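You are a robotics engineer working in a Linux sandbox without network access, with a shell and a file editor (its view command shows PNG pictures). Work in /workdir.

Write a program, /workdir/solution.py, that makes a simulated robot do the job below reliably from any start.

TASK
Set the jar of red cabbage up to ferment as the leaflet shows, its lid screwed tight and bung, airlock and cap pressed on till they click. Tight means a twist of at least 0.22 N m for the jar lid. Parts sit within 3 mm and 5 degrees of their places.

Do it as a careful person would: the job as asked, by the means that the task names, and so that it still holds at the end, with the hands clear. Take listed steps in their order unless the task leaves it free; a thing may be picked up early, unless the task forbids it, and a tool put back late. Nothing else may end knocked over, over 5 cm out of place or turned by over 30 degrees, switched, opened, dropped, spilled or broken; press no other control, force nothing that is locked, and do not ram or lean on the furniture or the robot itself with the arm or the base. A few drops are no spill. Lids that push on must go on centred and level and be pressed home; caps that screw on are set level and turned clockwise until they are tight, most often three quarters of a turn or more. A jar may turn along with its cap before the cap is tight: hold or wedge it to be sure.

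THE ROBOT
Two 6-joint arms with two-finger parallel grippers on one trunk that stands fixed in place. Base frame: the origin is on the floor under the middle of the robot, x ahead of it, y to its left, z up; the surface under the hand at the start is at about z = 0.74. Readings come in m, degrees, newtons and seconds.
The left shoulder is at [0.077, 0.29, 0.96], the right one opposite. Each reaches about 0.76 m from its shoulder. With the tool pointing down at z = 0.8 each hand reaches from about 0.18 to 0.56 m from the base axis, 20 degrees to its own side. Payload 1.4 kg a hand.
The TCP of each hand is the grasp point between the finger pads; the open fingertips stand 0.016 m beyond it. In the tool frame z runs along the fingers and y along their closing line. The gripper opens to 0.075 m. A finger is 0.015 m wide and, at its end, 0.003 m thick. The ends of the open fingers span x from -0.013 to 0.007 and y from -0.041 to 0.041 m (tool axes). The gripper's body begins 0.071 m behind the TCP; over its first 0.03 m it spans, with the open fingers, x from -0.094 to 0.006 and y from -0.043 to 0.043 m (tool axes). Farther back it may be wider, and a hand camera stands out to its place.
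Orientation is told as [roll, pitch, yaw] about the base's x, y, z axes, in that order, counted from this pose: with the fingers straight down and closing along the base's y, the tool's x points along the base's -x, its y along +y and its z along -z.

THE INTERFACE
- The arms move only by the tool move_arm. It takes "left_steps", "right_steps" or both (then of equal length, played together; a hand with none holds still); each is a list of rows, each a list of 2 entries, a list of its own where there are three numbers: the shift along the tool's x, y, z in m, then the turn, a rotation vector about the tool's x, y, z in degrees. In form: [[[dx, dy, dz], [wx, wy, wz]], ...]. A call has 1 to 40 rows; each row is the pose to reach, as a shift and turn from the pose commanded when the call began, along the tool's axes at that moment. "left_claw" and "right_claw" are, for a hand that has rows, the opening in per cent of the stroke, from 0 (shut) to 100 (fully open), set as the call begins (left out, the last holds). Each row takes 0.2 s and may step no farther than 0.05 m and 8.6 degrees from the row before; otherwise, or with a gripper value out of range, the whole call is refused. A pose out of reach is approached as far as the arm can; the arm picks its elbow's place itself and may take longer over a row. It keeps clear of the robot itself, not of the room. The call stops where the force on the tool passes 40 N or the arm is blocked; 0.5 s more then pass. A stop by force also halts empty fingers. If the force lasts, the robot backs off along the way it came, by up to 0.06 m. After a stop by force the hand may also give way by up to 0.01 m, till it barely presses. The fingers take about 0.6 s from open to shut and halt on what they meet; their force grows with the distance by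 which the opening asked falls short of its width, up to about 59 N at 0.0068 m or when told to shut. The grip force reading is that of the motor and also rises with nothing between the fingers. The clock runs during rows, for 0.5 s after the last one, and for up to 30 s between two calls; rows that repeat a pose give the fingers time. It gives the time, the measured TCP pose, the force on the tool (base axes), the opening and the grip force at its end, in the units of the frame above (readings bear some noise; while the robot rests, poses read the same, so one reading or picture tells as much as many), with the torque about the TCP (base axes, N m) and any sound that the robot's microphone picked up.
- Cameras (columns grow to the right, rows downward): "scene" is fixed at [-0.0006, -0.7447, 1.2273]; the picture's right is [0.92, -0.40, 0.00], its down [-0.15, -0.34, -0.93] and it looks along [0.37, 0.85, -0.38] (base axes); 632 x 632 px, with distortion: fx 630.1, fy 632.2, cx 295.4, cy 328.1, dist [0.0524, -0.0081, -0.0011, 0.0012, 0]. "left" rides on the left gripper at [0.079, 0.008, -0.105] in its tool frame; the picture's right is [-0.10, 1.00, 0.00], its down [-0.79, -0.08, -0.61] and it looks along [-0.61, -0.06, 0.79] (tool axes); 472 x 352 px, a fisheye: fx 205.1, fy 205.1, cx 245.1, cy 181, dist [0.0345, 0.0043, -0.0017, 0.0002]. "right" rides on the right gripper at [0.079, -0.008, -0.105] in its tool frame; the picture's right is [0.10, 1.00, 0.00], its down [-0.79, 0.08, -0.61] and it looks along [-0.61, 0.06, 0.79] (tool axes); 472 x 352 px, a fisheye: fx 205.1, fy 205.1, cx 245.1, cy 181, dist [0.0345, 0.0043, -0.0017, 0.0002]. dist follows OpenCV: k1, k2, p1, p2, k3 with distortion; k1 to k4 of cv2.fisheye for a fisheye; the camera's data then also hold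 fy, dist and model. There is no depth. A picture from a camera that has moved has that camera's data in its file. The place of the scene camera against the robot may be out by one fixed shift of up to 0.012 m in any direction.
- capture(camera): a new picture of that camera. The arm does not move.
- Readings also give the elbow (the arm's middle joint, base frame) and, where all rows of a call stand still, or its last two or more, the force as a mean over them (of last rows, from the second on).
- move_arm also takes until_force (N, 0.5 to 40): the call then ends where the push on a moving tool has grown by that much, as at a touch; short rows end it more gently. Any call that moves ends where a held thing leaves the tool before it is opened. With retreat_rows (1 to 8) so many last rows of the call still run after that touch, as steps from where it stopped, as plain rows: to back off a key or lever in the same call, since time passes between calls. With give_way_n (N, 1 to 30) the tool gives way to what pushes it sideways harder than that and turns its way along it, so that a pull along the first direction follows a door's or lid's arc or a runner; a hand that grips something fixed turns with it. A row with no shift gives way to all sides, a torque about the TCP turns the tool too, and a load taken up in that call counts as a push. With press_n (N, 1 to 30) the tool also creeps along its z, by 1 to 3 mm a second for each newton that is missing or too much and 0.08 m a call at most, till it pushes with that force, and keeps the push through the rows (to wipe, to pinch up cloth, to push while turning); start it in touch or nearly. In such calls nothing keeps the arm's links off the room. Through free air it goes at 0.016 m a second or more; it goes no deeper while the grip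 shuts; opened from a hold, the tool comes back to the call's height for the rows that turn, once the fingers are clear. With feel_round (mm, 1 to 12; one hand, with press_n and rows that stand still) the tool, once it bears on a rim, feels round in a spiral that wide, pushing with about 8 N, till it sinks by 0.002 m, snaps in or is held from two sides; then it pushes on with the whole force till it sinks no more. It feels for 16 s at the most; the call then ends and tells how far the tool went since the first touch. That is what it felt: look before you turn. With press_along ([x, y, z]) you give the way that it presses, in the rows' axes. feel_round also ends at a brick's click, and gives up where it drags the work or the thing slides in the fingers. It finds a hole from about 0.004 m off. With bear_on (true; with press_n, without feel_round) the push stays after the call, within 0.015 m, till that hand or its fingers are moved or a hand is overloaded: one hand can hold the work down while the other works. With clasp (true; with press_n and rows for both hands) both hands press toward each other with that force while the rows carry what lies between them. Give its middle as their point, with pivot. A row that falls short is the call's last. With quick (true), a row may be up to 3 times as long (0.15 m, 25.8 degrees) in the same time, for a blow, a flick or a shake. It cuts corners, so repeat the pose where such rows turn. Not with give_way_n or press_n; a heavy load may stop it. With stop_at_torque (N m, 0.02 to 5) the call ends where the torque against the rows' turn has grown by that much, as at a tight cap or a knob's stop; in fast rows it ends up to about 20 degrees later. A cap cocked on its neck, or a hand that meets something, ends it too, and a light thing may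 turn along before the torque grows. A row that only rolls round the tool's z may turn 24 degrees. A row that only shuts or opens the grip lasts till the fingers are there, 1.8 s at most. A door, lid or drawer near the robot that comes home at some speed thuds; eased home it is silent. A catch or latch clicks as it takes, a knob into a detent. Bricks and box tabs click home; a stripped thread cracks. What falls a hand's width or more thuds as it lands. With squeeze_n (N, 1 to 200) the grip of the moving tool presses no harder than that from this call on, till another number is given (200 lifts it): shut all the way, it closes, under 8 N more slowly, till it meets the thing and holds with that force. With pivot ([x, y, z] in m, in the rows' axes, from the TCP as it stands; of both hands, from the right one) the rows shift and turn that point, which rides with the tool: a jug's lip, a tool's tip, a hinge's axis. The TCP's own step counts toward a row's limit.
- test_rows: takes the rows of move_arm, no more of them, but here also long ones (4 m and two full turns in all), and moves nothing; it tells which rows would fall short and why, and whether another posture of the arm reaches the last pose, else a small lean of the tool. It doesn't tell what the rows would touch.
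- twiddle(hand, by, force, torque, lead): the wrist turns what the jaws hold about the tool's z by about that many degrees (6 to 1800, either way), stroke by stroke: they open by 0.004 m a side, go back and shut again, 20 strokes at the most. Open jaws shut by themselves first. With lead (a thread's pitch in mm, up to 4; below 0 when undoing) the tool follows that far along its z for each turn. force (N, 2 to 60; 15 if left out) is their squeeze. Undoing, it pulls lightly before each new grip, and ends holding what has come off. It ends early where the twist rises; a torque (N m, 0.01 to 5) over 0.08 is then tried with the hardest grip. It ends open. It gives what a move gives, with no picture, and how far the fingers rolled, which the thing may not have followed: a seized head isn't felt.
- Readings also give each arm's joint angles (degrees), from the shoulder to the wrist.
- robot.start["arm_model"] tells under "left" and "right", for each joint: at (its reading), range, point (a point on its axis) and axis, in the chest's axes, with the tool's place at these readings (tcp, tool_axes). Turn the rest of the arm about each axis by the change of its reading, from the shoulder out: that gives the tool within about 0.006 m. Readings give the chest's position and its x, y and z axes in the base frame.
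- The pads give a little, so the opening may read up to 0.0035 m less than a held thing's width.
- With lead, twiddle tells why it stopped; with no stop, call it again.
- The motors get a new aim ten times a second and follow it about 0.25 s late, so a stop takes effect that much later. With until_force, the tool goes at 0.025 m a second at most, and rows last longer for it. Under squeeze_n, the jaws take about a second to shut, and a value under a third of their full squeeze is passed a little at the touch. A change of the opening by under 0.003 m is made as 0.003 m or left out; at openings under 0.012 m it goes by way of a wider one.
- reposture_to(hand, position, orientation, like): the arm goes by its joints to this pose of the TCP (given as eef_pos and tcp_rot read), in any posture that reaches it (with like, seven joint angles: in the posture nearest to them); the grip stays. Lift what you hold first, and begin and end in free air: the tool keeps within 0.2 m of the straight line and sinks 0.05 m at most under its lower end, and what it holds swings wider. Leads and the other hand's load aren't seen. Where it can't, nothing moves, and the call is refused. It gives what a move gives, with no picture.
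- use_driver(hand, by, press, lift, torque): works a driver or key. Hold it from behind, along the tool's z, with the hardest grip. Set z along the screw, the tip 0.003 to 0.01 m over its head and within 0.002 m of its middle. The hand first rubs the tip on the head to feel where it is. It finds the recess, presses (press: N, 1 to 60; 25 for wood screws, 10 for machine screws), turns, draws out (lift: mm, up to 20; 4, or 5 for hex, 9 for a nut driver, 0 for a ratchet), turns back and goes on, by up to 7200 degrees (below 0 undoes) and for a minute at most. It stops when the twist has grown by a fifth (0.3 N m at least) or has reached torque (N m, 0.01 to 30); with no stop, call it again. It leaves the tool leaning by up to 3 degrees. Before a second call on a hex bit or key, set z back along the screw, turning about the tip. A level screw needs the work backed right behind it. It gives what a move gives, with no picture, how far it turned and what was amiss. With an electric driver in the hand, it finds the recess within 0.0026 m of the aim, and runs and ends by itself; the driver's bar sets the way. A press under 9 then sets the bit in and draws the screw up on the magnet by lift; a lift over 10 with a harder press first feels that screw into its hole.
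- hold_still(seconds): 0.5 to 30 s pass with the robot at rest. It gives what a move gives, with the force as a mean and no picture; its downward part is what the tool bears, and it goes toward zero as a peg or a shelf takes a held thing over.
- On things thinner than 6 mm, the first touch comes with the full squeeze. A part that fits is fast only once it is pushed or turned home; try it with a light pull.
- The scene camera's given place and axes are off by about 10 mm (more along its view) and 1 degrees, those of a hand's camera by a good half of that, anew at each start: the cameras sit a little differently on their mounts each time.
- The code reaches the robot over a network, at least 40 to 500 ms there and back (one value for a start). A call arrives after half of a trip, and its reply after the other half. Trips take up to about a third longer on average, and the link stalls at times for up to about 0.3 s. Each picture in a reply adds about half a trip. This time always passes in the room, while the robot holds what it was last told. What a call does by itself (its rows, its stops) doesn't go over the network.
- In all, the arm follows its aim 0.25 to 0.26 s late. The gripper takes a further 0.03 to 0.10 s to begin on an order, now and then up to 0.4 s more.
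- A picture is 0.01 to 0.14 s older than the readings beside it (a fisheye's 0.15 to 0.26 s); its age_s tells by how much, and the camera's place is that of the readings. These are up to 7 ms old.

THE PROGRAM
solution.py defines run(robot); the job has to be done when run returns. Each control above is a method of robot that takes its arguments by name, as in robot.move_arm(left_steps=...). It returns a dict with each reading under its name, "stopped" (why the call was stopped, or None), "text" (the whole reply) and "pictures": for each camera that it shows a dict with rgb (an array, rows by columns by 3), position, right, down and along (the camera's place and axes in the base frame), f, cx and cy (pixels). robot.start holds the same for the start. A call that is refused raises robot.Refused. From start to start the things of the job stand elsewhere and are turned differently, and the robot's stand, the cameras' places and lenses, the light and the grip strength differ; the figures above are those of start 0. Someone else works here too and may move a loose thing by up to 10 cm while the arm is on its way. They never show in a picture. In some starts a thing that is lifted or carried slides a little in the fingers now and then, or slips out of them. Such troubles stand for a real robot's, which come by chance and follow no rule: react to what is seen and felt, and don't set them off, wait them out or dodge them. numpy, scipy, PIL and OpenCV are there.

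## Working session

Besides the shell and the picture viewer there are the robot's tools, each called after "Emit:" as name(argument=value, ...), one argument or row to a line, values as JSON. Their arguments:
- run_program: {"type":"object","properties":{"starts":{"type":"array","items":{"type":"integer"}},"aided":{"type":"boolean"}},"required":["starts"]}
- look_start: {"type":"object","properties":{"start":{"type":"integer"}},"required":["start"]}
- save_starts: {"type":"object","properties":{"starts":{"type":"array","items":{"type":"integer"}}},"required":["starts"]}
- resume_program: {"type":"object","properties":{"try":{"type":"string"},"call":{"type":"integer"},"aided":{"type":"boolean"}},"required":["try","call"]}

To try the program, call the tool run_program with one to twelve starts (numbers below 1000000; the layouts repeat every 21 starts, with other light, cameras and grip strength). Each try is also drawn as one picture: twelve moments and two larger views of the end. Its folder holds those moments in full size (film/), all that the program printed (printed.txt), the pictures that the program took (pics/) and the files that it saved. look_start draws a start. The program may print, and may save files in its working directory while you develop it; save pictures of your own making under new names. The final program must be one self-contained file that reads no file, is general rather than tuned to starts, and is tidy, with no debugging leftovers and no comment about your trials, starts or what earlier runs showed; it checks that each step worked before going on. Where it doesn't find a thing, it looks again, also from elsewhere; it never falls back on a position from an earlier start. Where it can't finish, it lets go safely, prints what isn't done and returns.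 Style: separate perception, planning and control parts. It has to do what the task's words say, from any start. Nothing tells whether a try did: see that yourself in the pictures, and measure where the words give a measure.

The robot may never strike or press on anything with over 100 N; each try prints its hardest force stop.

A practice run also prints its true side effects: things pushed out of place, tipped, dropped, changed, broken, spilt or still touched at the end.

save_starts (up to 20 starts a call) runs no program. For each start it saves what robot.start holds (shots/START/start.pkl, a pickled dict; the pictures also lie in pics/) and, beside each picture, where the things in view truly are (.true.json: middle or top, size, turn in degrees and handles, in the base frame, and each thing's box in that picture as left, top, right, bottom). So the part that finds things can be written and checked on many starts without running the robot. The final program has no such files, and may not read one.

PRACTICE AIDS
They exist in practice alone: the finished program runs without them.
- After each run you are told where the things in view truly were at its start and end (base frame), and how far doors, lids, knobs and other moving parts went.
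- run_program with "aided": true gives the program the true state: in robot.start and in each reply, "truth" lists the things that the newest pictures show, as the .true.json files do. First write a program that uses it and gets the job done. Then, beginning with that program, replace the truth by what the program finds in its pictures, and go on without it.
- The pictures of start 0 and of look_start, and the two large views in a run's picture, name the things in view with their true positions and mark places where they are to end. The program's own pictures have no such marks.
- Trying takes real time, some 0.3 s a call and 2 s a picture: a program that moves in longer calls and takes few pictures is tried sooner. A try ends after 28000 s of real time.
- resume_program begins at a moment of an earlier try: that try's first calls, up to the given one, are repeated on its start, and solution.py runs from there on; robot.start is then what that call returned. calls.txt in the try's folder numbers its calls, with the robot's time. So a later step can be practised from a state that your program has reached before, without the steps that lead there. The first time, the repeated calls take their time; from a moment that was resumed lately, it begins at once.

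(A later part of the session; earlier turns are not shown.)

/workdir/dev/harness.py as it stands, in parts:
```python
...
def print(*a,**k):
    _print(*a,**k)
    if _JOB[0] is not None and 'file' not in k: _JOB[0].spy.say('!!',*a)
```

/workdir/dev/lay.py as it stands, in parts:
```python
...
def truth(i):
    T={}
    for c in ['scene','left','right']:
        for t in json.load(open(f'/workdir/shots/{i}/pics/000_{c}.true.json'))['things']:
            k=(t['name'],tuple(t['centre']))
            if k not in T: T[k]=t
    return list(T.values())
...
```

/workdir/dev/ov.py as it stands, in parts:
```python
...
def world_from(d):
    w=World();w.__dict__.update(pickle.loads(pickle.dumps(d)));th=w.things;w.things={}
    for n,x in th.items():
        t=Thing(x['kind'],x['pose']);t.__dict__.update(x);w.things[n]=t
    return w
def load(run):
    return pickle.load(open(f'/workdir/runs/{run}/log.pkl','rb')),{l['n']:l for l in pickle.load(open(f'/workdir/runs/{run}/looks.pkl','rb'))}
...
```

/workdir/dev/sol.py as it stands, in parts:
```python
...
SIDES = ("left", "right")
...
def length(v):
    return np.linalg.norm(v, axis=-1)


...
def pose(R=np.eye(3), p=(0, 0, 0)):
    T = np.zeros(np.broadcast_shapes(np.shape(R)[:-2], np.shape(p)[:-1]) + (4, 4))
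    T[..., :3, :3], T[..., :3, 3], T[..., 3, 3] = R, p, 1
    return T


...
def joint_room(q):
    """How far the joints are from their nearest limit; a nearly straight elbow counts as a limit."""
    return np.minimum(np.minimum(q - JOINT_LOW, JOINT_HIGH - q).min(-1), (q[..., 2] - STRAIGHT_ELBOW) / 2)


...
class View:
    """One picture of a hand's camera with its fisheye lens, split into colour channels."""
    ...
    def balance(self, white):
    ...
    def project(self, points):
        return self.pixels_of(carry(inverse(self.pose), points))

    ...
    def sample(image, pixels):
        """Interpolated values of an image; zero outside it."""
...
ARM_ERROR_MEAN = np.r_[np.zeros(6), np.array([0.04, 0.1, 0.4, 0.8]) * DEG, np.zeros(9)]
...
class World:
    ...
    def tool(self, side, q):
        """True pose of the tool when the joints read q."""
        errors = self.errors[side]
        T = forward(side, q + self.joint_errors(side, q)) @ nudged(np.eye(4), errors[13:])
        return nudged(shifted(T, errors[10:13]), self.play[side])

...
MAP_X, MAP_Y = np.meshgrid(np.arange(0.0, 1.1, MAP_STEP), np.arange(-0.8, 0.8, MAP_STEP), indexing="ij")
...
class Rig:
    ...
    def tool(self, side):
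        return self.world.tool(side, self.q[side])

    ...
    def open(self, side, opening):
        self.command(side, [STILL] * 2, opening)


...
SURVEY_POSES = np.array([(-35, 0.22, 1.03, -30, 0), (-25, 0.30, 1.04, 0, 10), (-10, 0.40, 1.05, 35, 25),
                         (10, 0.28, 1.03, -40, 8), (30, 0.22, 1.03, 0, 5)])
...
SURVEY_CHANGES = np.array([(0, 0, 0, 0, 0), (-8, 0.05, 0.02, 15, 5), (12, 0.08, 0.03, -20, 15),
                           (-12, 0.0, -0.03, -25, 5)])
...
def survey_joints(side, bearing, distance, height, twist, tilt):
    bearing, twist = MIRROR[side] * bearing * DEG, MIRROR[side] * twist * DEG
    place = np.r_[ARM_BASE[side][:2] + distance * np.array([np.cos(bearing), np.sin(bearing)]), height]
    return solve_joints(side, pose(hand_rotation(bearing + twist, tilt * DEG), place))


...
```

Emit:
run_program(
  starts=[69,83,78,82,65,75,64,80,68,73,76,67],
  aided=true,
)

```text
start 69: the program ran to its end; ended at 1194 s after 698 calls; force stops 0; side effects: none; picture: runs/035_start69/film.png
truly, at the start (base frame, m): pickling jar middle [0.518, -0.192, 0.815], turned -92.0 degrees; pressing grid middle [0.649, 0.401, 0.763], turned 160.0 degrees; pickle weight middle [0.45, 0.094, 0.748], turned -146.0 degrees; pickle weight middle [0.54, 0.199, 0.748], turned -46.0 degrees; airlock float middle [0.63, 0.004, 0.758], turned -166.0 degrees; jar lid middle [0.499, 0.345, 0.756], turned -67.0 degrees; rubber bung middle [0.421, -0.329, 0.755], turned 20.0 degrees; airlock middle [0.454, -0.044, 0.757], turned 110.0 degrees; airlock cap middle [0.53, -0.008, 0.748], turned 152.0 degrees; airlock stand middle [0.625, -0.18, 0.752], turned -90.0 degrees
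truly, at the end (base frame, m): pickling jar middle [0.517, -0.193, 0.815], turned -93.0 degrees; pressing grid middle [0.516, -0.192, 0.863], turned 130.0 degrees; pickle weight middle [0.516, -0.192, 0.852], turned -180.0 degrees; pickle weight middle [0.516, -0.193, 0.868], turned -117.0 degrees; airlock float middle [0.515, -0.194, 0.956], turned 178.0 degrees; jar lid middle [0.517, -0.193, 0.895], turned -126.0 degrees; rubber bung middle [0.517, -0.193, 0.912], turned 52.0 degrees; airlock middle [0.517, -0.193, 0.945], turned -168.0 degrees; airlock cap middle [0.517, -0.193, 0.98], turned 127.0 degrees
Fitting the weight 2: the weight 2 can't be fitted as it was held.

start 83: the program ran to its end; ended at 690 s after 395 calls; force stops 0; side effects: none; picture: runs/035_start83/film.png
truly, at the start (base frame, m): pickling jar middle [0.391, 0.002, 0.815], turned 71.0 degrees; pressing grid middle [0.493, 0.173, 0.763], turned 122.0 degrees; pickle weight middle [0.212, 0.096, 0.748], turned -161.0 degrees; pickle weight middle [0.196, 0.227, 0.748], turned -180.0 degrees; airlock float middle [0.604, -0.12, 0.758], turned 93.0 degrees; jar lid middle [0.147, 0.514, 0.756], turned -136.0 degrees; rubber bung middle [0.388, 0.193, 0.755], turned 102.0 degrees; airlock middle [0.497, -0.106, 0.757], turned -51.0 degrees; airlock cap middle [0.551, 0.099, 0.748], turned 0.0 degrees; leaflet middle [0.542, 0.405, 0.873], turned -56.0 degrees; airlock stand middle [0.56, -0.016, 0.752], turned -50.0 degrees
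truly, at the end (base frame, m): pickling jar middle [0.391, 0.002, 0.815], turned 71.0 degrees; pressing grid middle [0.393, 0.001, 0.863], turned 92.0 degrees; pickle weight middle [0.392, 0.001, 0.852], turned -70.0 degrees; pickle weight middle [0.392, 0.002, 0.868], turned 135.0 degrees; airlock float middle [0.604, -0.12, 0.758], turned 93.0 degrees; jar lid middle [0.147, 0.514, 0.756], turned -136.0 degrees; rubber bung middle [0.388, 0.193, 0.755], turned 102.0 degrees; airlock middle [0.497, -0.106, 0.757], turned -51.0 degrees; airlock cap middle [0.551, 0.099, 0.748], turned 0.0 degrees; leaflet middle [0.542, 0.405, 0.873], turned -56.0 degrees
Fitting the lid: the lid can't be found.
Fitting the lid: the lid can't be found.
Fitting the lid: the lid can't be found.
Fitting the lid: the lid can't be found.
Fitting the lid: the lid can't be found.
Fitting the lid: the lid can't be found.
Fitting the lid: the lid can't be found.
GAVE UP the lid could not be fitted

start 78: the program ran to its end; ended at 720 s after 456 calls; force stops 0; side effects: none; picture: runs/035_start78/film.png
truly, at the start (base frame, m): pickling jar middle [0.515, 0.226, 0.815], turned 26.0 degrees; pressing grid middle [0.287, 0.354, 0.763], turned 179.0 degrees; pickle weight middle [0.381, 0.312, 0.748], turned 147.0 degrees; pickle weight middle [0.569, 0.409, 0.748], turned 168.0 degrees; airlock float middle [0.48, 0.066, 0.758], turned 93.0 degrees; jar lid middle [0.412, 0.48, 0.756], turned 64.0 degrees; rubber bung middle [0.613, 0.034, 0.755], turned -33.0 degrees; airlock middle [0.369, 0.066, 0.757], turned -171.0 degrees; airlock cap middle [0.254, -0.028, 0.748], turned 178.0 degrees; airlock stand middle [0.475, -0.03, 0.752], turned -90.0 degrees
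truly, at the end (base frame, m): pickling jar middle [0.513, 0.224, 0.815], turned 23.0 degrees; pressing grid middle [0.514, 0.224, 0.863], turned 116.0 degrees; pickle weight middle [0.513, 0.225, 0.852], turned 154.0 degrees; pickle weight middle [0.514, 0.224, 0.868], turned 145.0 degrees; airlock float middle [0.514, 0.224, 0.956], turned 113.0 degrees; jar lid middle [0.513, 0.224, 0.895], turned 21.0 degrees; rubber bung middle [0.513, 0.224, 0.912], turned -13.0 degrees; airlock middle [0.513, 0.224, 0.945], turned -126.0 degrees; airlock cap middle [0.513, 0.224, 0.98], turned -122.0 degrees

start 82: the program ran to its end; ended at 720 s after 442 calls; force stops 0; side effects: none; picture: runs/035_start82/film.png
truly, at the start (base frame, m): pickling jar middle [0.508, 0.087, 0.815], turned -97.0 degrees; pressing grid middle [0.417, 0.279, 0.763], turned 68.0 degrees; pickle weight middle [0.541, 0.284, 0.748], turned 121.0 degrees; pickle weight middle [0.636, 0.434, 0.748], turned 112.0 degrees; airlock float middle [0.415, -0.219, 0.758], turned 127.0 degrees; jar lid middle [0.408, 0.499, 0.756], turned -10.0 degrees; rubber bung middle [0.349, 0.151, 0.755], turned 17.0 degrees; airlock middle [0.375, -0.139, 0.757], turned 113.0 degrees; airlock cap middle [0.48, -0.036, 0.748], turned -131.0 degrees; airlock stand middle [0.525, -0.13, 0.752], turned -90.0 degrees
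truly, at the end (base frame, m): pickling jar middle [0.509, 0.09, 0.815], turned -110.0 degrees; pressing grid middle [0.509, 0.09, 0.863], turned 26.0 degrees; pickle weight middle [0.509, 0.09, 0.852], turned 88.0 degrees; pickle weight middle [0.51, 0.09, 0.868], turned 69.0 degrees; airlock float middle [0.509, 0.089, 0.956], turned 152.0 degrees; jar lid middle [0.509, 0.09, 0.895], turned -81.0 degrees; rubber bung middle [0.509, 0.09, 0.912], turned 19.0 degrees; airlock middle [0.509, 0.09, 0.945], turned -140.0 degrees; airlock cap middle [0.509, 0.09, 0.98], turned -147.0 degrees

start 65: the program ran to its end; ended at 910 s after 603 calls; force stops 0; side effects: none; picture: runs/035_start65/film.png
truly, at the start (base frame, m): pickling jar middle [0.576, 0.021, 0.815], turned 118.0 degrees; pressing grid middle [0.401, 0.294, 0.763], turned 165.0 degrees; pickle weight middle [0.414, -0.046, 0.748], turned -150.0 degrees; pickle weight middle [0.529, 0.333, 0.748], turned 67.0 degrees; airlock float middle [0.422, -0.165, 0.758], turned 132.0 degrees; jar lid middle [0.421, 0.54, 0.756], turned -12.0 degrees; rubber bung middle [0.316, -0.176, 0.755], turned -66.0 degrees; airlock middle [0.512, 0.225, 0.757], turned 66.0 degrees; airlock cap middle [0.382, -0.287, 0.748], turned 167.0 degrees; airlock stand middle [0.525, -0.13, 0.752], turned -90.0 degrees
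truly, at the end (base frame, m): pickling jar middle [0.575, 0.021, 0.815], turned 118.0 degrees; pressing grid middle [0.577, 0.022, 0.863], turned 135.0 degrees; pickle weight middle [0.577, 0.022, 0.852], turned -129.0 degrees; pickle weight middle [0.578, 0.021, 0.868], turned 45.0 degrees; airlock float middle [0.576, 0.019, 0.956], turned 151.0 degrees; jar lid middle [0.575, 0.021, 0.895], turned -73.0 degrees; rubber bung middle [0.575, 0.021, 0.912], turned -26.0 degrees; airlock middle [0.575, 0.021, 0.945], turned 151.0 degrees; airlock cap middle [0.575, 0.021, 0.98], turned -161.0 degrees
Fitting the lid: the jar isn't where it was.

start 75: the program ran to its end; ended at 883 s after 551 calls; force stops 0; side effects: none; picture: runs/035_start75/film.png
truly, at the start (base frame, m): pickling jar middle [0.512, 0.078, 0.815], turned 105.0 degrees; pressing grid middle [0.434, 0.31, 0.763], turned 11.0 degrees; pickle weight middle [0.453, 0.2, 0.748], turned -101.0 degrees; pickle weight middle [0.624, 0.454, 0.748], turned 35.0 degrees; airlock float middle [0.457, -0.214, 0.758], turned -101.0 degrees; jar lid middle [0.48, 0.49, 0.756], turned 174.0 degrees; rubber bung middle [0.369, 0.072, 0.755], turned 146.0 degrees; airlock middle [0.645, -0.011, 0.757], turned 97.0 degrees; airlock cap middle [0.447, -0.079, 0.748], turned 27.0 degrees; airlock stand middle [0.575, -0.13, 0.752], turned -90.0 degrees
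truly, at the end (base frame, m): pickling jar middle [0.512, 0.078, 0.815], turned 105.0 degrees; pressing grid middle [0.513, 0.078, 0.863], turned -15.0 degrees; pickle weight middle [0.513, 0.078, 0.852], turned -66.0 degrees; pickle weight middle [0.512, 0.077, 0.868], turned -10.0 degrees; airlock float middle [0.511, 0.078, 0.956], turned -78.0 degrees; jar lid middle [0.512, 0.078, 0.895], turned 117.0 degrees; rubber bung middle [0.512, 0.078, 0.912], turned 141.0 degrees; airlock middle [0.512, 0.078, 0.945], turned -123.0 degrees; airlock cap middle [0.512, 0.078, 0.98], turned 42.0 degrees
Fitting the airlock: the airlock isn't where it was.

start 64: the program ran to its end; ended at 714 s after 464 calls; force stops 0; side effects: none; picture: runs/035_start64/film.png
truly, at the start (base frame, m): pickling jar middle [0.519, 0.081, 0.815], turned 148.0 degrees; pressing grid middle [0.459, -0.084, 0.763], turned -57.0 degrees; pickle weight middle [0.677, -0.023, 0.748], turned 45.0 degrees; pickle weight middle [0.565, 0.232, 0.748], turned -61.0 degrees; airlock float middle [0.509, -0.193, 0.758], turned 45.0 degrees; jar lid middle [0.73, 0.321, 0.756], turned -73.0 degrees; rubber bung middle [0.274, -0.048, 0.755], turned 47.0 degrees; airlock middle [0.464, -0.254, 0.757], turned -158.0 degrees; airlock cap middle [0.285, -0.234, 0.748], turned -170.0 degrees; airlock stand middle [0.385, -0.216, 0.752], turned -135.0 degrees; leaflet middle [0.665, -0.274, 0.873], turned -136.0 degrees
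truly, at the end (base frame, m): pickling jar middle [0.519, 0.082, 0.815], turned 147.0 degrees; pressing grid middle [0.52, 0.082, 0.863], turned -43.0 degrees; pickle weight middle [0.52, 0.081, 0.868], turned 59.0 degrees; pickle weight middle [0.52, 0.081, 0.852], turned -77.0 degrees; airlock float middle [0.52, 0.082, 0.956], turned 70.0 degrees; jar lid middle [0.519, 0.082, 0.895], turned -99.0 degrees; rubber bung middle [0.519, 0.082, 0.912], turned 82.0 degrees; airlock middle [0.519, 0.082, 0.945], turned 143.0 degrees; airlock cap middle [0.519, 0.082, 0.98], turned -125.0 degrees; cactus middle [0.354, -0.68, 0.82], turned 179.0 degrees; airlock stand middle [0.385, -0.216, 0.752], turned -135.0 degrees

start 80: the program ran to its end; ended at 793 s after 449 calls; force stops 0; side effects: none; picture: runs/035_start80/film.png
truly, at the start (base frame, m): pickling jar middle [0.46, 0.193, 0.815], turned 132.0 degrees; pressing grid middle [0.8, 0.25, 0.763], turned -63.0 degrees; pickle weight middle [0.658, 0.186, 0.748], turned 130.0 degrees; pickle weight middle [0.629, 0.099, 0.748], turned -152.0 degrees; airlock float middle [0.277, 0.0, 0.758], turned -53.0 degrees; jar lid middle [0.749, 0.42, 0.756], turned 84.0 degrees; rubber bung middle [0.268, -0.081, 0.755], turned 151.0 degrees; airlock middle [0.496, 0.033, 0.757], turned -153.0 degrees; airlock cap middle [0.34, 0.092, 0.748], turned -28.0 degrees; airlock stand middle [0.385, -0.145, 0.752], turned -135.0 degrees
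truly, at the end (base frame, m): pickling jar middle [0.46, 0.193, 0.815], turned 131.0 degrees; pressing grid middle [0.462, 0.193, 0.863], turned -79.0 degrees; pickle weight middle [0.461, 0.193, 0.852], turned 152.0 degrees; pickle weight middle [0.462, 0.193, 0.868], turned 178.0 degrees; airlock float middle [0.46, 0.193, 0.956], turned -7.0 degrees; jar lid middle [0.46, 0.193, 0.895], turned 59.0 degrees; rubber bung middle [0.46, 0.193, 0.912], turned -164.0 degrees; airlock middle [0.46, 0.193, 0.945], turned -129.0 degrees; airlock cap middle [0.46, 0.193, 0.98], turned -3.0 degrees; cactus middle [0.354, -0.609, 0.82], turned 179.0 degrees

start 68: the program ran to its end; ended at 793 s after 547 calls; force stops 0; side effects: none; picture: runs/035_start68/film.png
truly, at the start (base frame, m): pickling jar middle [0.554, 0.067, 0.815], turned -150.0 degrees; pressing grid middle [0.43, 0.221, 0.763], turned -107.0 degrees; pickle weight middle [0.578, 0.206, 0.748], turned -27.0 degrees; pickle weight middle [0.395, 0.098, 0.748], turned -40.0 degrees; airlock float middle [0.456, -0.154, 0.758], turned -88.0 degrees; jar lid middle [0.526, 0.43, 0.756], turned -150.0 degrees; rubber bung middle [0.481, -0.315, 0.755], turned 139.0 degrees; airlock middle [0.629, -0.088, 0.757], turned -40.0 degrees; airlock cap middle [0.422, -0.018, 0.748], turned -106.0 degrees; airlock stand middle [0.575, -0.13, 0.752], turned -90.0 degrees
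truly, at the end (base frame, m): pickling jar middle [0.554, 0.066, 0.815], turned -150.0 degrees; pressing grid middle [0.555, 0.067, 0.863], turned -123.0 degrees; pickle weight middle [0.555, 0.067, 0.868], turned -47.0 degrees; pickle weight middle [0.554, 0.066, 0.852], turned -37.0 degrees; airlock float middle [0.553, 0.067, 0.956], turned -73.0 degrees; jar lid middle [0.554, 0.066, 0.895], turned 166.0 degrees; rubber bung middle [0.554, 0.066, 0.912], turned 176.0 degrees; airlock middle [0.554, 0.066, 0.945], turned 174.0 degrees; airlock cap middle [0.554, 0.066, 0.98], turned -91.0 degrees

start 73: the program ran to its end; ended at 938 s after 574 calls; force stops 0; side effects: none; picture: runs/035_start73/film.png
truly, at the start (base frame, m): pickling jar middle [0.535, -0.02, 0.815], turned -90.0 degrees; pressing grid middle [0.434, 0.218, 0.763], turned 111.0 degrees; pickle weight middle [0.392, -0.056, 0.748], turned 147.0 degrees; pickle weight middle [0.539, 0.138, 0.748], turned 32.0 degrees; airlock float middle [0.508, -0.119, 0.758], turned -62.0 degrees; jar lid middle [0.474, 0.363, 0.756], turned 16.0 degrees; rubber bung middle [0.496, -0.241, 0.755], turned -103.0 degrees; airlock middle [0.536, -0.345, 0.757], turned -98.0 degrees; airlock cap middle [0.567, -0.116, 0.748], turned 1.0 degrees; airlock stand middle [0.575, -0.23, 0.752], turned -90.0 degrees
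truly, at the end (base frame, m): pickling jar middle [0.534, -0.02, 0.815], turned -90.0 degrees; pressing grid middle [0.536, -0.02, 0.863], turned 86.0 degrees; pickle weight middle [0.536, -0.019, 0.852], turned 162.0 degrees; pickle weight middle [0.536, -0.02, 0.868], turned 17.0 degrees; airlock float middle [0.535, -0.018, 0.956], turned -72.0 degrees; jar lid middle [0.534, -0.02, 0.895], turned -26.0 degrees; rubber bung middle [0.534, -0.02, 0.912], turned -83.0 degrees; airlock middle [0.534, -0.02, 0.945], turned -154.0 degrees; airlock cap middle [0.534, -0.02, 0.98], turned -59.0 degrees
Fitting the weight 1: the weight 1 isn't where it was.

start 76: the program ran to its end; ended at 971 s after 710 calls; force stops 0; side effects: none; picture: runs/035_start76/film.png
truly, at the start (base frame, m): pickling jar middle [0.38, 0.05, 0.815], turned 150.0 degrees; pressing grid middle [0.521, 0.168, 0.763], turned -156.0 degrees; pickle weight middle [0.785, 0.253, 0.748], turned 175.0 degrees; pickle weight middle [0.568, -0.007, 0.748], turned -146.0 degrees; airlock float middle [0.221, -0.223, 0.758], turned 164.0 degrees; jar lid middle [0.69, 0.066, 0.756], turned 172.0 degrees; rubber bung middle [0.341, -0.384, 0.755], turned -138.0 degrees; airlock middle [0.509, -0.184, 0.757], turned 152.0 degrees; airlock cap middle [0.472, -0.065, 0.748], turned 143.0 degrees; airlock stand middle [0.385, -0.216, 0.752], turned -135.0 degrees
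truly, at the end (base frame, m): pickling jar middle [0.38, 0.051, 0.815], turned 149.0 degrees; pressing grid middle [0.381, 0.05, 0.863], turned -172.0 degrees; pickle weight middle [0.382, 0.05, 0.868], turned 140.0 degrees; pickle weight middle [0.381, 0.049, 0.852], turned -133.0 degrees; airlock float middle [0.379, 0.048, 0.956], turned -9.0 degrees; jar lid middle [0.38, 0.051, 0.895], turned 158.0 degrees; rubber bung middle [0.38, 0.051, 0.912], turned -73.0 degrees; airlock middle [0.38, 0.051, 0.945], turned 73.0 degrees; airlock cap middle [0.38, 0.051, 0.98], turned 162.0 degrees; cactus middle [0.354, -0.68, 0.82], turned 179.0 degrees; airlock stand middle [0.385, -0.216, 0.752], turned -135.0 degrees
Fitting the float: the float isn't where it was.
Fitting the float: the float isn't where it was.

start 67: the program ran to its end; ended at 863 s after 591 calls; force stops 0; side effects: none; picture: runs/035_start67/film.png
truly, at the start (base frame, m): pickling jar middle [0.597, 0.005, 0.815], turned -107.0 degrees; pressing grid middle [0.647, 0.186, 0.763], turned 78.0 degrees; pickle weight middle [0.406, -0.041, 0.748], turned -121.0 degrees; pickle weight middle [0.53, 0.291, 0.748], turned -138.0 degrees; airlock float middle [0.49, -0.25, 0.758], turned -178.0 degrees; jar lid middle [0.396, 0.342, 0.756], turned -19.0 degrees; rubber bung middle [0.522, -0.127, 0.755], turned 59.0 degrees; airlock middle [0.584, -0.394, 0.757], turned -68.0 degrees; airlock cap middle [0.372, -0.315, 0.748], turned -153.0 degrees; airlock stand middle [0.575, -0.23, 0.752], turned -90.0 degrees
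truly, at the end (base frame, m): pickling jar middle [0.596, 0.007, 0.815], turned -108.0 degrees; pressing grid middle [0.596, 0.008, 0.863], turned 56.0 degrees; pickle weight middle [0.597, 0.008, 0.852], turned -106.0 degrees; pickle weight middle [0.596, 0.008, 0.868], turned 167.0 degrees; airlock float middle [0.596, 0.009, 0.956], turned -145.0 degrees; jar lid middle [0.596, 0.007, 0.895], turned -47.0 degrees; rubber bung middle [0.596, 0.007, 0.912], turned 69.0 degrees; airlock middle [0.596, 0.007, 0.945], turned -151.0 degrees; airlock cap middle [0.596, 0.007, 0.98], turned -94.0 degrees
Fitting the weight 1: the left arm was stopped: stopped in row 5 (left hand): the held thing left the tool; the commanded pose is now the measured one.
```

```bash
cd /workdir; python3 dev/drop.py 035 2>&1; grep -n "lost\|^--\|!!" runs/035_start83/trace.txt | head -20; sed -n 1,28p runs/035_start83/trace.txt | cut -c1-200
```

```text
== grid
035_64  l tilt 29 fall  3 from( 1.8, 0.8) jump( 0.0, 0.0) end( 1.8, 0.8) grid( 1.8, 0.8)>( 1.8, 0.8) hand(-0.1,-0.1) w10.9
035_65  l tilt 47 fall  1 from( 0.0, 0.0) jump( 0.0, 0.0) end( 0.0, 0.0) grid( 0.0, 0.0)>( 0.0, 0.0) hand(-0.4,-0.8) w11.0
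035_67  l tilt 50 fall  2 from( 2.2, 0.1) jump( 0.0, 0.0) end( 2.2, 0.1) grid( 2.2, 0.1)>( 2.2, 0.1) hand( 0.1,-1.0) w11.1
035_68  l tilt 40 fall  0 from( 0.0, 0.0) jump( 0.4,-0.9) end( 0.4,-0.9) grid( 0.0, 0.0)>( 0.4,-0.9) hand( 1.4, 0.2) w10.9
035_69  l tilt 58 fall  1 from(-0.8, 0.7) jump( 0.8,-0.7) end( 0.0, 0.0) grid(-0.8, 0.7)>( 0.0, 0.0) hand(-0.0,-1.3) w11.0
035_73  l tilt 45 fall  1 from( 1.6, 1.1) jump( 0.0, 0.0) end( 1.6, 1.1) grid( 1.6, 1.1)>( 1.6, 1.1) hand( 0.5, 0.1) w10.9
035_75  l tilt 28 fall  0 from( 0.9, 0.4) jump( 0.0, 0.0) end( 0.9, 0.4) grid( 0.9, 0.4)>( 0.9, 0.4) hand( 1.8, 0.4) w10.9
035_76  l tilt 17 fall  0 from( 0.8, 0.6) jump( 0.0, 0.0) end( 0.8, 0.6) grid( 0.8, 0.6)>( 0.8, 0.6) hand(-0.0, 0.4) w11.2
035_78  l tilt 17 fall  3 from( 0.0, 0.0) jump( 0.0, 0.0) end( 0.0, 0.0) grid( 0.0, 0.0)>( 0.0, 0.0) hand(-1.1, 0.2) w10.9
035_80  l tilt 49 fall  1 from( 1.0, 0.3) jump( 0.0, 0.0) end( 1.0, 0.3) grid( 1.0, 0.3)>( 1.0, 0.3) hand( 0.0,-0.1) w10.9
035_82  l tilt 26 fall  2 from( 0.0, 0.0) jump( 0.9, 0.4) end( 0.9, 0.4) grid( 0.0, 0.0)>( 0.9, 0.4) hand( 0.9, 0.2) w10.7
035_83  l tilt 16 fall  2 from( 1.5, 1.3) jump( 0.0, 0.0) end( 1.5, 1.3) grid( 1.5, 1.3)>( 1.5, 1.3) hand(-0.2,-0.1) w11.0
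== weight 1
035_64  l tilt 24 fall 11 from( 1.5, 1.7) jump(-0.5,-1.3) end( 0.9, 0.4) grid( 1.5, 1.7)>( 1.5, 1.7) hand( 0.9,-1.4) w52.5
035_65  l tilt 42 fall 19 from( 0.9, 0.5) jump(-4.9, 0.8) end(-4.0, 1.3) grid( 0.0, 0.0)>(-3.2, 1.7) hand( 0.1,-0.0) w52.2
035_67  l tilt 41 fall 13 from( 0.9, 0.4) jump( 1.8, 0.9) end( 2.7, 1.3) grid( 1.8, 0.9)>( 1.8, 0.9) hand( 1.1,-0.4) w51.4
035_68  l tilt 35 fall 15 from( 1.3,-0.5) jump( 1.8,-1.4) end( 3.1,-1.8) grid( 1.8,-1.4)>( 1.8,-1.4) hand( 0.9, 0.1) w52.2
035_69  r tilt 29 fall 14 from(-1.0, 0.3) jump( 0.3, 1.0) end(-0.7, 1.2) grid(-1.0, 0.3)>(-1.0, 0.3) hand( 0.7,-0.2) w52.4
035_73  r tilt 35 fall 17 from( 0.9,-0.5) jump( 0.0, 0.0) end( 0.9,-0.5) grid( 1.2,-1.9)>( 1.7,-1.0) hand( 0.2,-0.1) w52.2
035_75  l tilt 28 fall 14 from( 0.9, 0.4) jump( 0.0, 0.0) end( 0.9, 0.4) grid( 0.9, 0.4)>( 0.9, 0.4) hand( 0.4,-0.4) w52.0
035_76  r tilt 31 fall 15 from( 0.0, 0.0) jump(-0.7,-0.7) end(-0.7,-0.7) grid( 0.7,-0.7)>( 0.7,-0.7) hand( 1.0,-0.1) w53.0
035_78  l tilt 17 fall 12 from( 1.0, 0.2) jump(-2.2, 0.6) end(-1.2, 0.8) grid( 0.0, 0.0)>(-1.2, 0.8) hand(-0.3, 0.4) w51.8
035_80  l tilt 44 fall 20 from( 0.7, 1.2) jump(-5.3, 0.7) end(-4.6, 1.9) grid( 0.7, 1.2)>(-3.7, 2.2) hand( 0.9,-0.3) w52.2
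035_82  l tilt 20 fall 12 from( 0.9, 0.4) jump(-2.8,-1.1) end(-1.9,-0.7) grid( 0.9, 0.4)>(-1.9,-0.7) hand( 0.1,-0.1) w52.9
035_83  l tilt 46 fall 19 from( 0.8, 0.6) jump( 0.8, 0.6) end( 1.5, 1.3) grid( 1.5, 1.3)>( 1.5, 1.3) hand( 1.4,-0.3) w53.2
== weight 2
035_64  r tilt 46 fall 10 from( 0.8,-0.6) jump(-0.8, 0.6) end( 0.0, 0.0) grid( 0.8,-0.6)>( 0.8,-0.6) hand( 0.6, 0.5) w52.8
035_65  l tilt 42 fall  8 from( 2.2, 2.3) jump( 0.0, 0.0) end( 2.2, 2.3) grid( 0.8, 2.7)>( 0.8, 2.7) hand( 1.4,-0.6) w51.5
035_67  l tilt 46 fall  1 from( 0.0, 0.0) jump( 0.0, 0.0) end( 0.0, 0.0) grid(-0.5, 0.9)>(-0.5, 0.9) hand( 2.1, 0.4) w51.8
035_68  l tilt 33 fall  6 from( 0.4, 1.4) jump( 0.5,-0.9) end( 0.9, 0.5) grid( 0.0, 0.0)>( 0.0, 0.0) hand( 0.0,-0.2) w51.4
035_69  r tilt 22 fall  3 from(-1.0, 0.2) jump( 0.0, 0.0) end(-1.0, 0.2) grid(-1.0, 0.2)>(-1.0, 0.2) hand( 0.2,-0.0) w53.2
035_73  l tilt 40 fall  0 from( 0.8, 0.6) jump( 0.0, 0.0) end( 0.8, 0.6) grid( 1.6, 1.1)>( 0.8, 0.6) hand( 0.9,-0.2) w52.5
035_75  l tilt 31 fall  2 from( 0.4,-0.9) jump( 0.0, 0.0) end( 0.4,-0.9) grid( 0.9, 0.4)>( 0.9, 0.4) hand( 0.5, 0.9) w51.9
035_76  l tilt 47 fall  7 from( 0.8, 0.6) jump( 0.0, 0.0) end( 0.8, 0.6) grid( 0.8, 0.6)>( 0.8, 0.6) hand( 0.3,-0.8) w52.7
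035_78  l tilt 21 fall  2 from( 1.0, 0.2) jump( 0.0, 0.0) end( 1.0, 0.2) grid( 0.0, 0.0)>( 0.0, 0.0) hand(-0.1,-0.1) w52.5
035_80  l tilt 34 fall  7 from( 2.2,-0.3) jump( 0.6, 1.3) end( 2.8, 1.0) grid( 1.9, 0.6)>( 1.9, 0.6) hand( 0.1,-0.2) w51.7
035_82  l tilt 36 fall  3 from( 1.0, 0.3) jump(-1.0,-0.3) end( 0.0, 0.0) grid( 0.0, 0.0)>( 0.0, 0.0) hand( 1.6,-0.5) w51.8
035_83  l tilt 16 fall  2 from( 0.8, 0.6) jump( 0.0, 0.0) end( 0.8, 0.6) grid( 2.2, 0.5)>( 2.2, 0.5) hand( 0.2,-0.4) w52.8
== float
035_64  l tilt 56 fall 25 from( 0.0, 0.0) jump( 0.0, 0.0) end( 0.0, 0.0) grid( 0.0, 0.0)>( 0.0, 0.0) hand(-0.0, 0.1) w21.4
035_65  l tilt 58 fall 24 from( 0.5,-0.9) jump( 0.0, 0.0) end( 0.5,-0.9) grid( 1.3, 1.8)>( 1.3, 1.8) hand( 0.7,-0.2) w21.4
035_67  r tilt 58 fall 23 from( 1.4, 0.3) jump(-0.8, 0.5) end( 0.5, 0.8) grid( 1.1, 1.7)>( 1.1, 1.7) hand( 0.0, 0.0) w21.5
035_68  l tilt 51 fall 23 from(-0.4, 0.9) jump(-0.9,-0.4) end(-1.3, 0.5) grid( 0.5, 1.3)>( 0.5, 1.3) hand( 1.4, 0.5) w21.3
035_69  r tilt 49 fall 26 from( 0.0, 0.0) jump(-2.2,-0.5) end(-2.2,-0.5) grid(-0.7, 1.2)>(-0.7, 1.2) hand( 0.2,-0.3) w21.3
035_73  r tilt 54 fall 25 from( 1.4, 0.3) jump( 0.0, 0.0) end( 1.4, 0.3) grid( 1.7,-1.0)>( 1.7,-1.0) hand( 1.5,-0.3) w21.0
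035_75  l tilt 51 fall 27 from( 1.3,-0.5) jump(-2.7, 0.9) end(-1.3, 0.5) grid( 0.9, 0.4)>( 0.9, 0.4) hand(-0.3,-0.6) w21.3
035_76  r tilt 41 fall 25 from( 1.4, 2.5) jump(-1.2, 0.7) end( 0.2, 3.2) grid(-1.2, 0.7)>(-1.2, 0.7) hand( 0.1,-1.4) w21.4
035_78  l tilt 32 fall 24 from( 0.0, 0.0) jump( 1.0, 0.2) end( 1.0, 0.2) grid( 1.0, 0.2)>( 1.0, 0.2) hand(-0.0,-0.3) w21.5
035_80  l tilt 28 fall 25 from( 0.0, 0.0) jump( 0.0, 0.0) end( 0.0, 0.0) grid( 1.9, 0.5)>( 1.9, 0.5) hand(-0.1, 0.1) w21.4
035_82  l tilt 48 fall 26 from( 1.3,-0.5) jump(-0.9,-0.4) end( 0.4,-0.9) grid( 0.0, 0.0)>( 0.0, 0.0) hand( 0.6, 0.5) w21.5
1:-- scan
25:lost {'lid'}
28:-- scan
47:-- grasp grid left
61:-- bring grid
66:-- has_moved jar
73:-- enter grid
120:-- scan
144:-- grasp weight 1 left
158:-- bring weight 1
169:-- enter weight 1
218:-- scan
242:-- grasp weight 2 left
257:-- put_down weight 2
268:-- grasp weight 2 left
282:-- bring weight 2
293:-- enter weight 2
336:-- scan
360:!! Fitting the lid: the lid can't be found.
361:-- recover
-- scan
#1 t4 move r n19 d[  33.6 -403.1  -55.7]  -> p[ 226.  -496.  1060.4] F[ 0.3 -0.4  0.5] M[-0.02, -0.01, 0.01] w74.9 g0  
#2 t8 move l n13 d[ 53.   13.7 -24.4] {'left_claw': 100.0} -> p[ 240.9  173.8 1029.7] F[ 0.8 -0.4  0.7] M[0.0, 0.0, -0.02] w74.9 g0  
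#3 capture left
#4 t10 move l n9 d[-39.3  82.5 -10.2] {'left_claw': 100.0} -> p[ 332.2  173.3 1039.1] F[-0.8  0.3 -0.5] M[0.0, 0.01, -0.02] w74.9 g0  
#5 capture left
#6 t14 move l n11 d[-86.6 103.6   4.6] {'left_claw': 100.0} -> p[ 452.7  232.  1049.3] F[-1.5  0.6 -1.1] M[0.0, 0.02, -0.01] w74.9 g0  
#7 capture left
#8 t18 move l n15 d[ 60.1 156.   -6.4] {'left_claw': 100.0} -> p[ 335.9  348.7 1030.9] F[1.4 0.3 0.6] M[0.01, 0.04, -0.01] w74.9 g0  
#9 capture left
#10 t21 move l n12 d[103.6  10.8 -14.1] {'left_claw': 100.0} -> p[ 249.9  409.3 1029.8] F[0.7 0.6 0.7] M[-0.01, -0.03, 0.0] w74.9 g0  
#11 capture left
#12 t23 move l n7 d[-23.   87.6 -28.8]  -> p[ 224.   498.  1058.9] F[-0.6 -0.4 -0.8] M[-0.02, -0.02, 0.02] w74.9 g0  
#13 t28 move r n20 d[237.2 218.1 -32.4] {'right_claw': 100.0} -> p[ 238.7 -173.3 1030.8] F[-0.2  0.3  0.1] M[0.01, 0.0, 0.01] w74.9 g0  
#14 capture right
#15 t31 move r n9 d[-39.5 -83.6  -9.5] {'right_claw': 100.0} -> p[ 329.9 -175.2 1041.6] F[-1.  -0.8 -1. ] M[0.01, -0.01, 0.01] w74.9 g0  
#16 capture right
#17 t34 move r n11 d[ -87.5 -103.4    6.3] {'right_claw': 100.0} -> p[ 452.9 -228.  1049.8] F[-1.3 -0.1 -1. ] M[0.0, 0.02, 0.01] w74.9 g0  
#18 capture right
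#19 t38 move r n16 d[  59.6 -157.8   -5.7] {'right_claw': 100.0} -> p[ 336.5 -349.2 1028.1] F[0.9 0.1 0.6] M[-0.04, 0.01, 0.0] w74.9 g0  
#20 capture right
#21 t42 move r n12 d[103.5 -10.3 -15.4] {'right_claw': 100.0} -> p[ 250.5 -409.6 1029.8] F[ 0.4 -0.2  0.4] M[0.01, 0.04, 0.0] w74.9 g0  
#22 capture right
#23 t44 move r n7 d[-22.7 -87.5 -28.9]  -> p[ 223.5 -495.7 1060.9] F[-1.   0.5 -0.9] M[-0.01, -0.01, 0.0] w74.9 g0  
lost {'lid'}
== checkpoint survey 23
===== grid
-- scan
```

```bash
cd /workdir && cat dev/t_sv.py dev/mont.py; ls runs/035_start83/pics | head -30
```

```text
import sys,time,glob;sys.path.insert(0,'/workdir/dev')
from ov import *
from t_survey import report
import sol
class R:
    def __init__(s,st): s.start=st
def survey(d):
    log=pickle.load(open(d+'/log.pkl','rb'));job=Job(R(log[0][2]));rig=job.rig;ms=[]
    end=int([l for l in open(d+'/trace.txt') if 'checkpoint survey' in l][0].split()[-1])
    for n,kw,r in log[1:end+1]:
        if n=='capture': ms.append(rig.moment_of({kw['camera']:r['pictures'][kw['camera']]}))
        else: rig._note(r)
    job.scan=lambda:ms;job.inspect=lambda n:print('inspect',n) or []
    job.survey();return job,log
if __name__=='__main__':
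    for d in sorted(sum([glob.glob(f'/workdir/runs/{p}*') for p in sys.argv[1:]],[])):
        try: job,log=survey(d)
        except IndexError: continue
        print(d[-10:],job.lost,[n for n,t in job.world.things.items() if not is_upright(t.pose)],end='');report(job.world,log[0][2]['truth'])
import sys,glob,cv2,numpy as np
# mont.py run cols scale crop(x0,y0,x1,y1 or -) n1 n2 ...
run,cols,sc,crop=sys.argv[1],int(sys.argv[2]),float(sys.argv[3]),sys.argv[4]
import pickle
log=pickle.load(open(f'/workdir/runs/{run}/log.pkl','rb'))
ims=[]
for n in sys.argv[5:]:
    for cam,p in log[int(n)][2]['pictures'].items():
        im=p['rgb'][...,::-1].copy()
        if crop!='-' and cam!='scene':
            x0,y0,x1,y1=map(int,crop.split(','));im=im[y0:y1,x0:x1]
        im=cv2.resize(im,None,fx=sc,fy=sc,interpolation=cv2.INTER_CUBIC)
        if ims and im.shape!=ims[0].shape: im=cv2.resize(im,ims[0].shape[1::-1],interpolation=cv2.INTER_AREA)
        cv2.putText(im,f'{n} {cam}',(4,14),0,0.5,(0,255,255),1);ims.append(im)
while len(ims)%cols: ims.append(ims[0]*0)
cv2.imwrite('/workdir/pics/m.png',np.vstack([np.hstack(ims[i:i+cols]) for i in range(0,len(ims),cols)]))
000_left.json
000_left.png
000_right.json
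000_right.png
000_scene.json
000_scene.png
004_left.json
004_left.png
006_left.json
006_left.png
009_left.json
009_left.png
011_left.json
011_left.png
014_left.json
014_left.png
018_right.json
018_right.png
020_right.json
020_right.png
023_right.json
023_right.png
025_right.json
025_right.png
028_right.json
028_right.png
032_left.json
032_left.png
034_left.json
034_left.png
```

```bash
cd /workdir && python3 dev/mont.py 035_start83 3 1 - 3 5 7 9 11 $(grep "capture left" runs/035_start83/trace.txt | sed -n '6,9p' | sed 's/#\([0-9]*\).*/\1/')
```

```text
(no output)
```

View /workdir/pics/m.png

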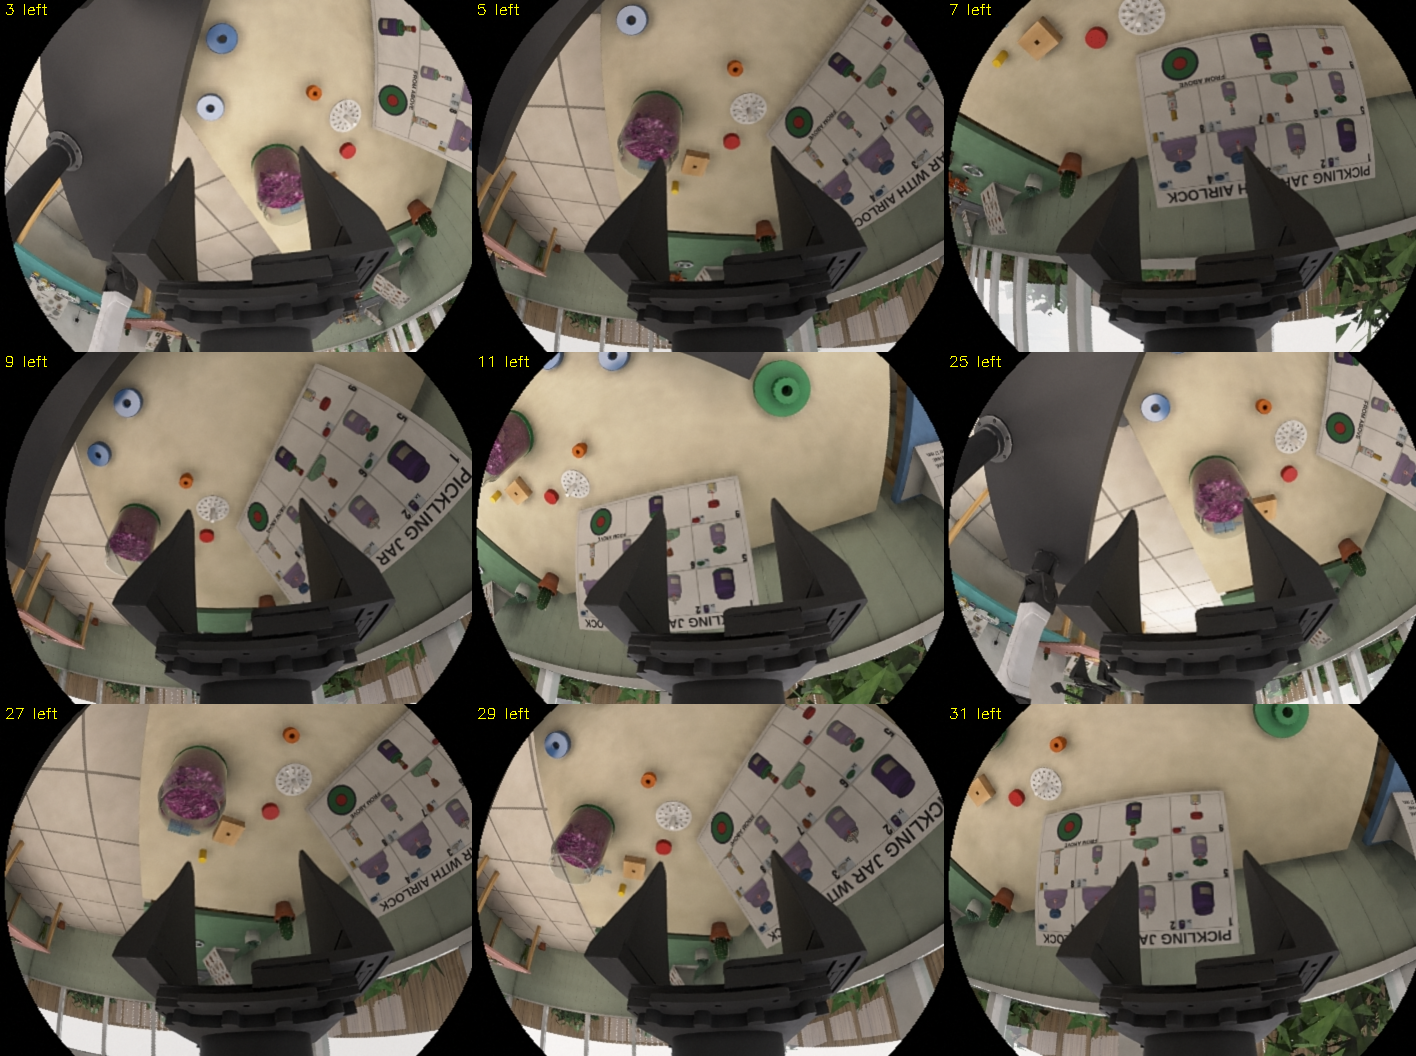

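```bash
cd /workdir && cat > dev/t_cov.py <<'E'
import sys,glob;sys.path.insert(0,'/workdir/dev')
from ov import *
from lay import truth
log=pickle.load(open('/workdir/runs/035_start83/log.pkl','rb'));w=world_from(pickle.load(open('/workdir/runs/035_start83/state_survey.pkl','rb'))['world'])
w.errors={s:ARM_ERROR_MEAN.copy() for s in SIDES};w.play={s:np.zeros(6) for s in SIDES}
v=View(log[11][2]['pictures']['left']);v.balance(np.array([200.,190,165]))
free=np.ones(v.light.shape,np.uint8);free[v.light<0.03]=0
hand=np.zeros_like(free);cv2.fillPoly(hand,[np.array([(190,150),(195,240),(295,240),(298,145),(395,240),(395,352),(110,352),(110,240)])],1);free[hand>0]=0
free=cv2.erode(free,np.ones((25,25),np.uint8),borderValue=0).astype(np.float32)
P=np.dstack([MAP_X,MAP_Y,np.full(MAP_X.shape,.75)])
def cover(poses):
    c=np.zeros(MAP_X.shape)
    for s in SIDES:
        for val in poses:
            q=survey_joints(s,*val)
            if joint_room(q)<=0: print('no reach',val);continue
            v.pose=w.tool(s,q)@w.mounts[s];px=v.project(P);ok=v.sample(free,px)>.5
            eye=v.pose[:3,3]
            for z in(.83,.9):
                X=eye+(P-eye)*((z-eye[2])/(.75-eye[2]));ok&=~((X[...,0]<.175)&(np.abs(X[...,1])<.5))
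            c+=ok&(length(P-eye)<.75)
    return c
def draw(sets):
    ims=[];pts=[t['centre'] for i in range(21) for t in truth(i) if t['name'] not in('leaflet','cactus')]
    for poses in sets:
        c=cover(poses);im=np.array([(0,0,90),(0,0,255),(0,200,255),(0,200,0),(0,120,0)],np.uint8)[np.minimum(c,4).astype(int)];im=cv2.resize(im,None,fx=4,fy=4,interpolation=0)
        for p in pts: cv2.circle(im,(int((p[1]+.8)*400),int(p[0]*400)),2,(255,255,255),-1)
        ims.append(im)
    while len(ims)%2: ims.append(ims[0]*0)
    cv2.imwrite('/workdir/pics/m.png',np.vstack([np.hstack(ims[i:i+2]) for i in range(0,len(ims),2)]))
if __name__=='__main__':
    extra=np.vstack([SURVEY_POSES,[(50,.22,1.03,20,0)]])
    draw([SURVEY_POSES+d for d in SURVEY_CHANGES]+[extra,extra+SURVEY_CHANGES[2]])
E
python3 dev/t_cov.py
```

```text
no reach [-18.     0.45   1.07  50.    30.  ]
no reach [-18.     0.45   1.07  50.    30.  ]
```

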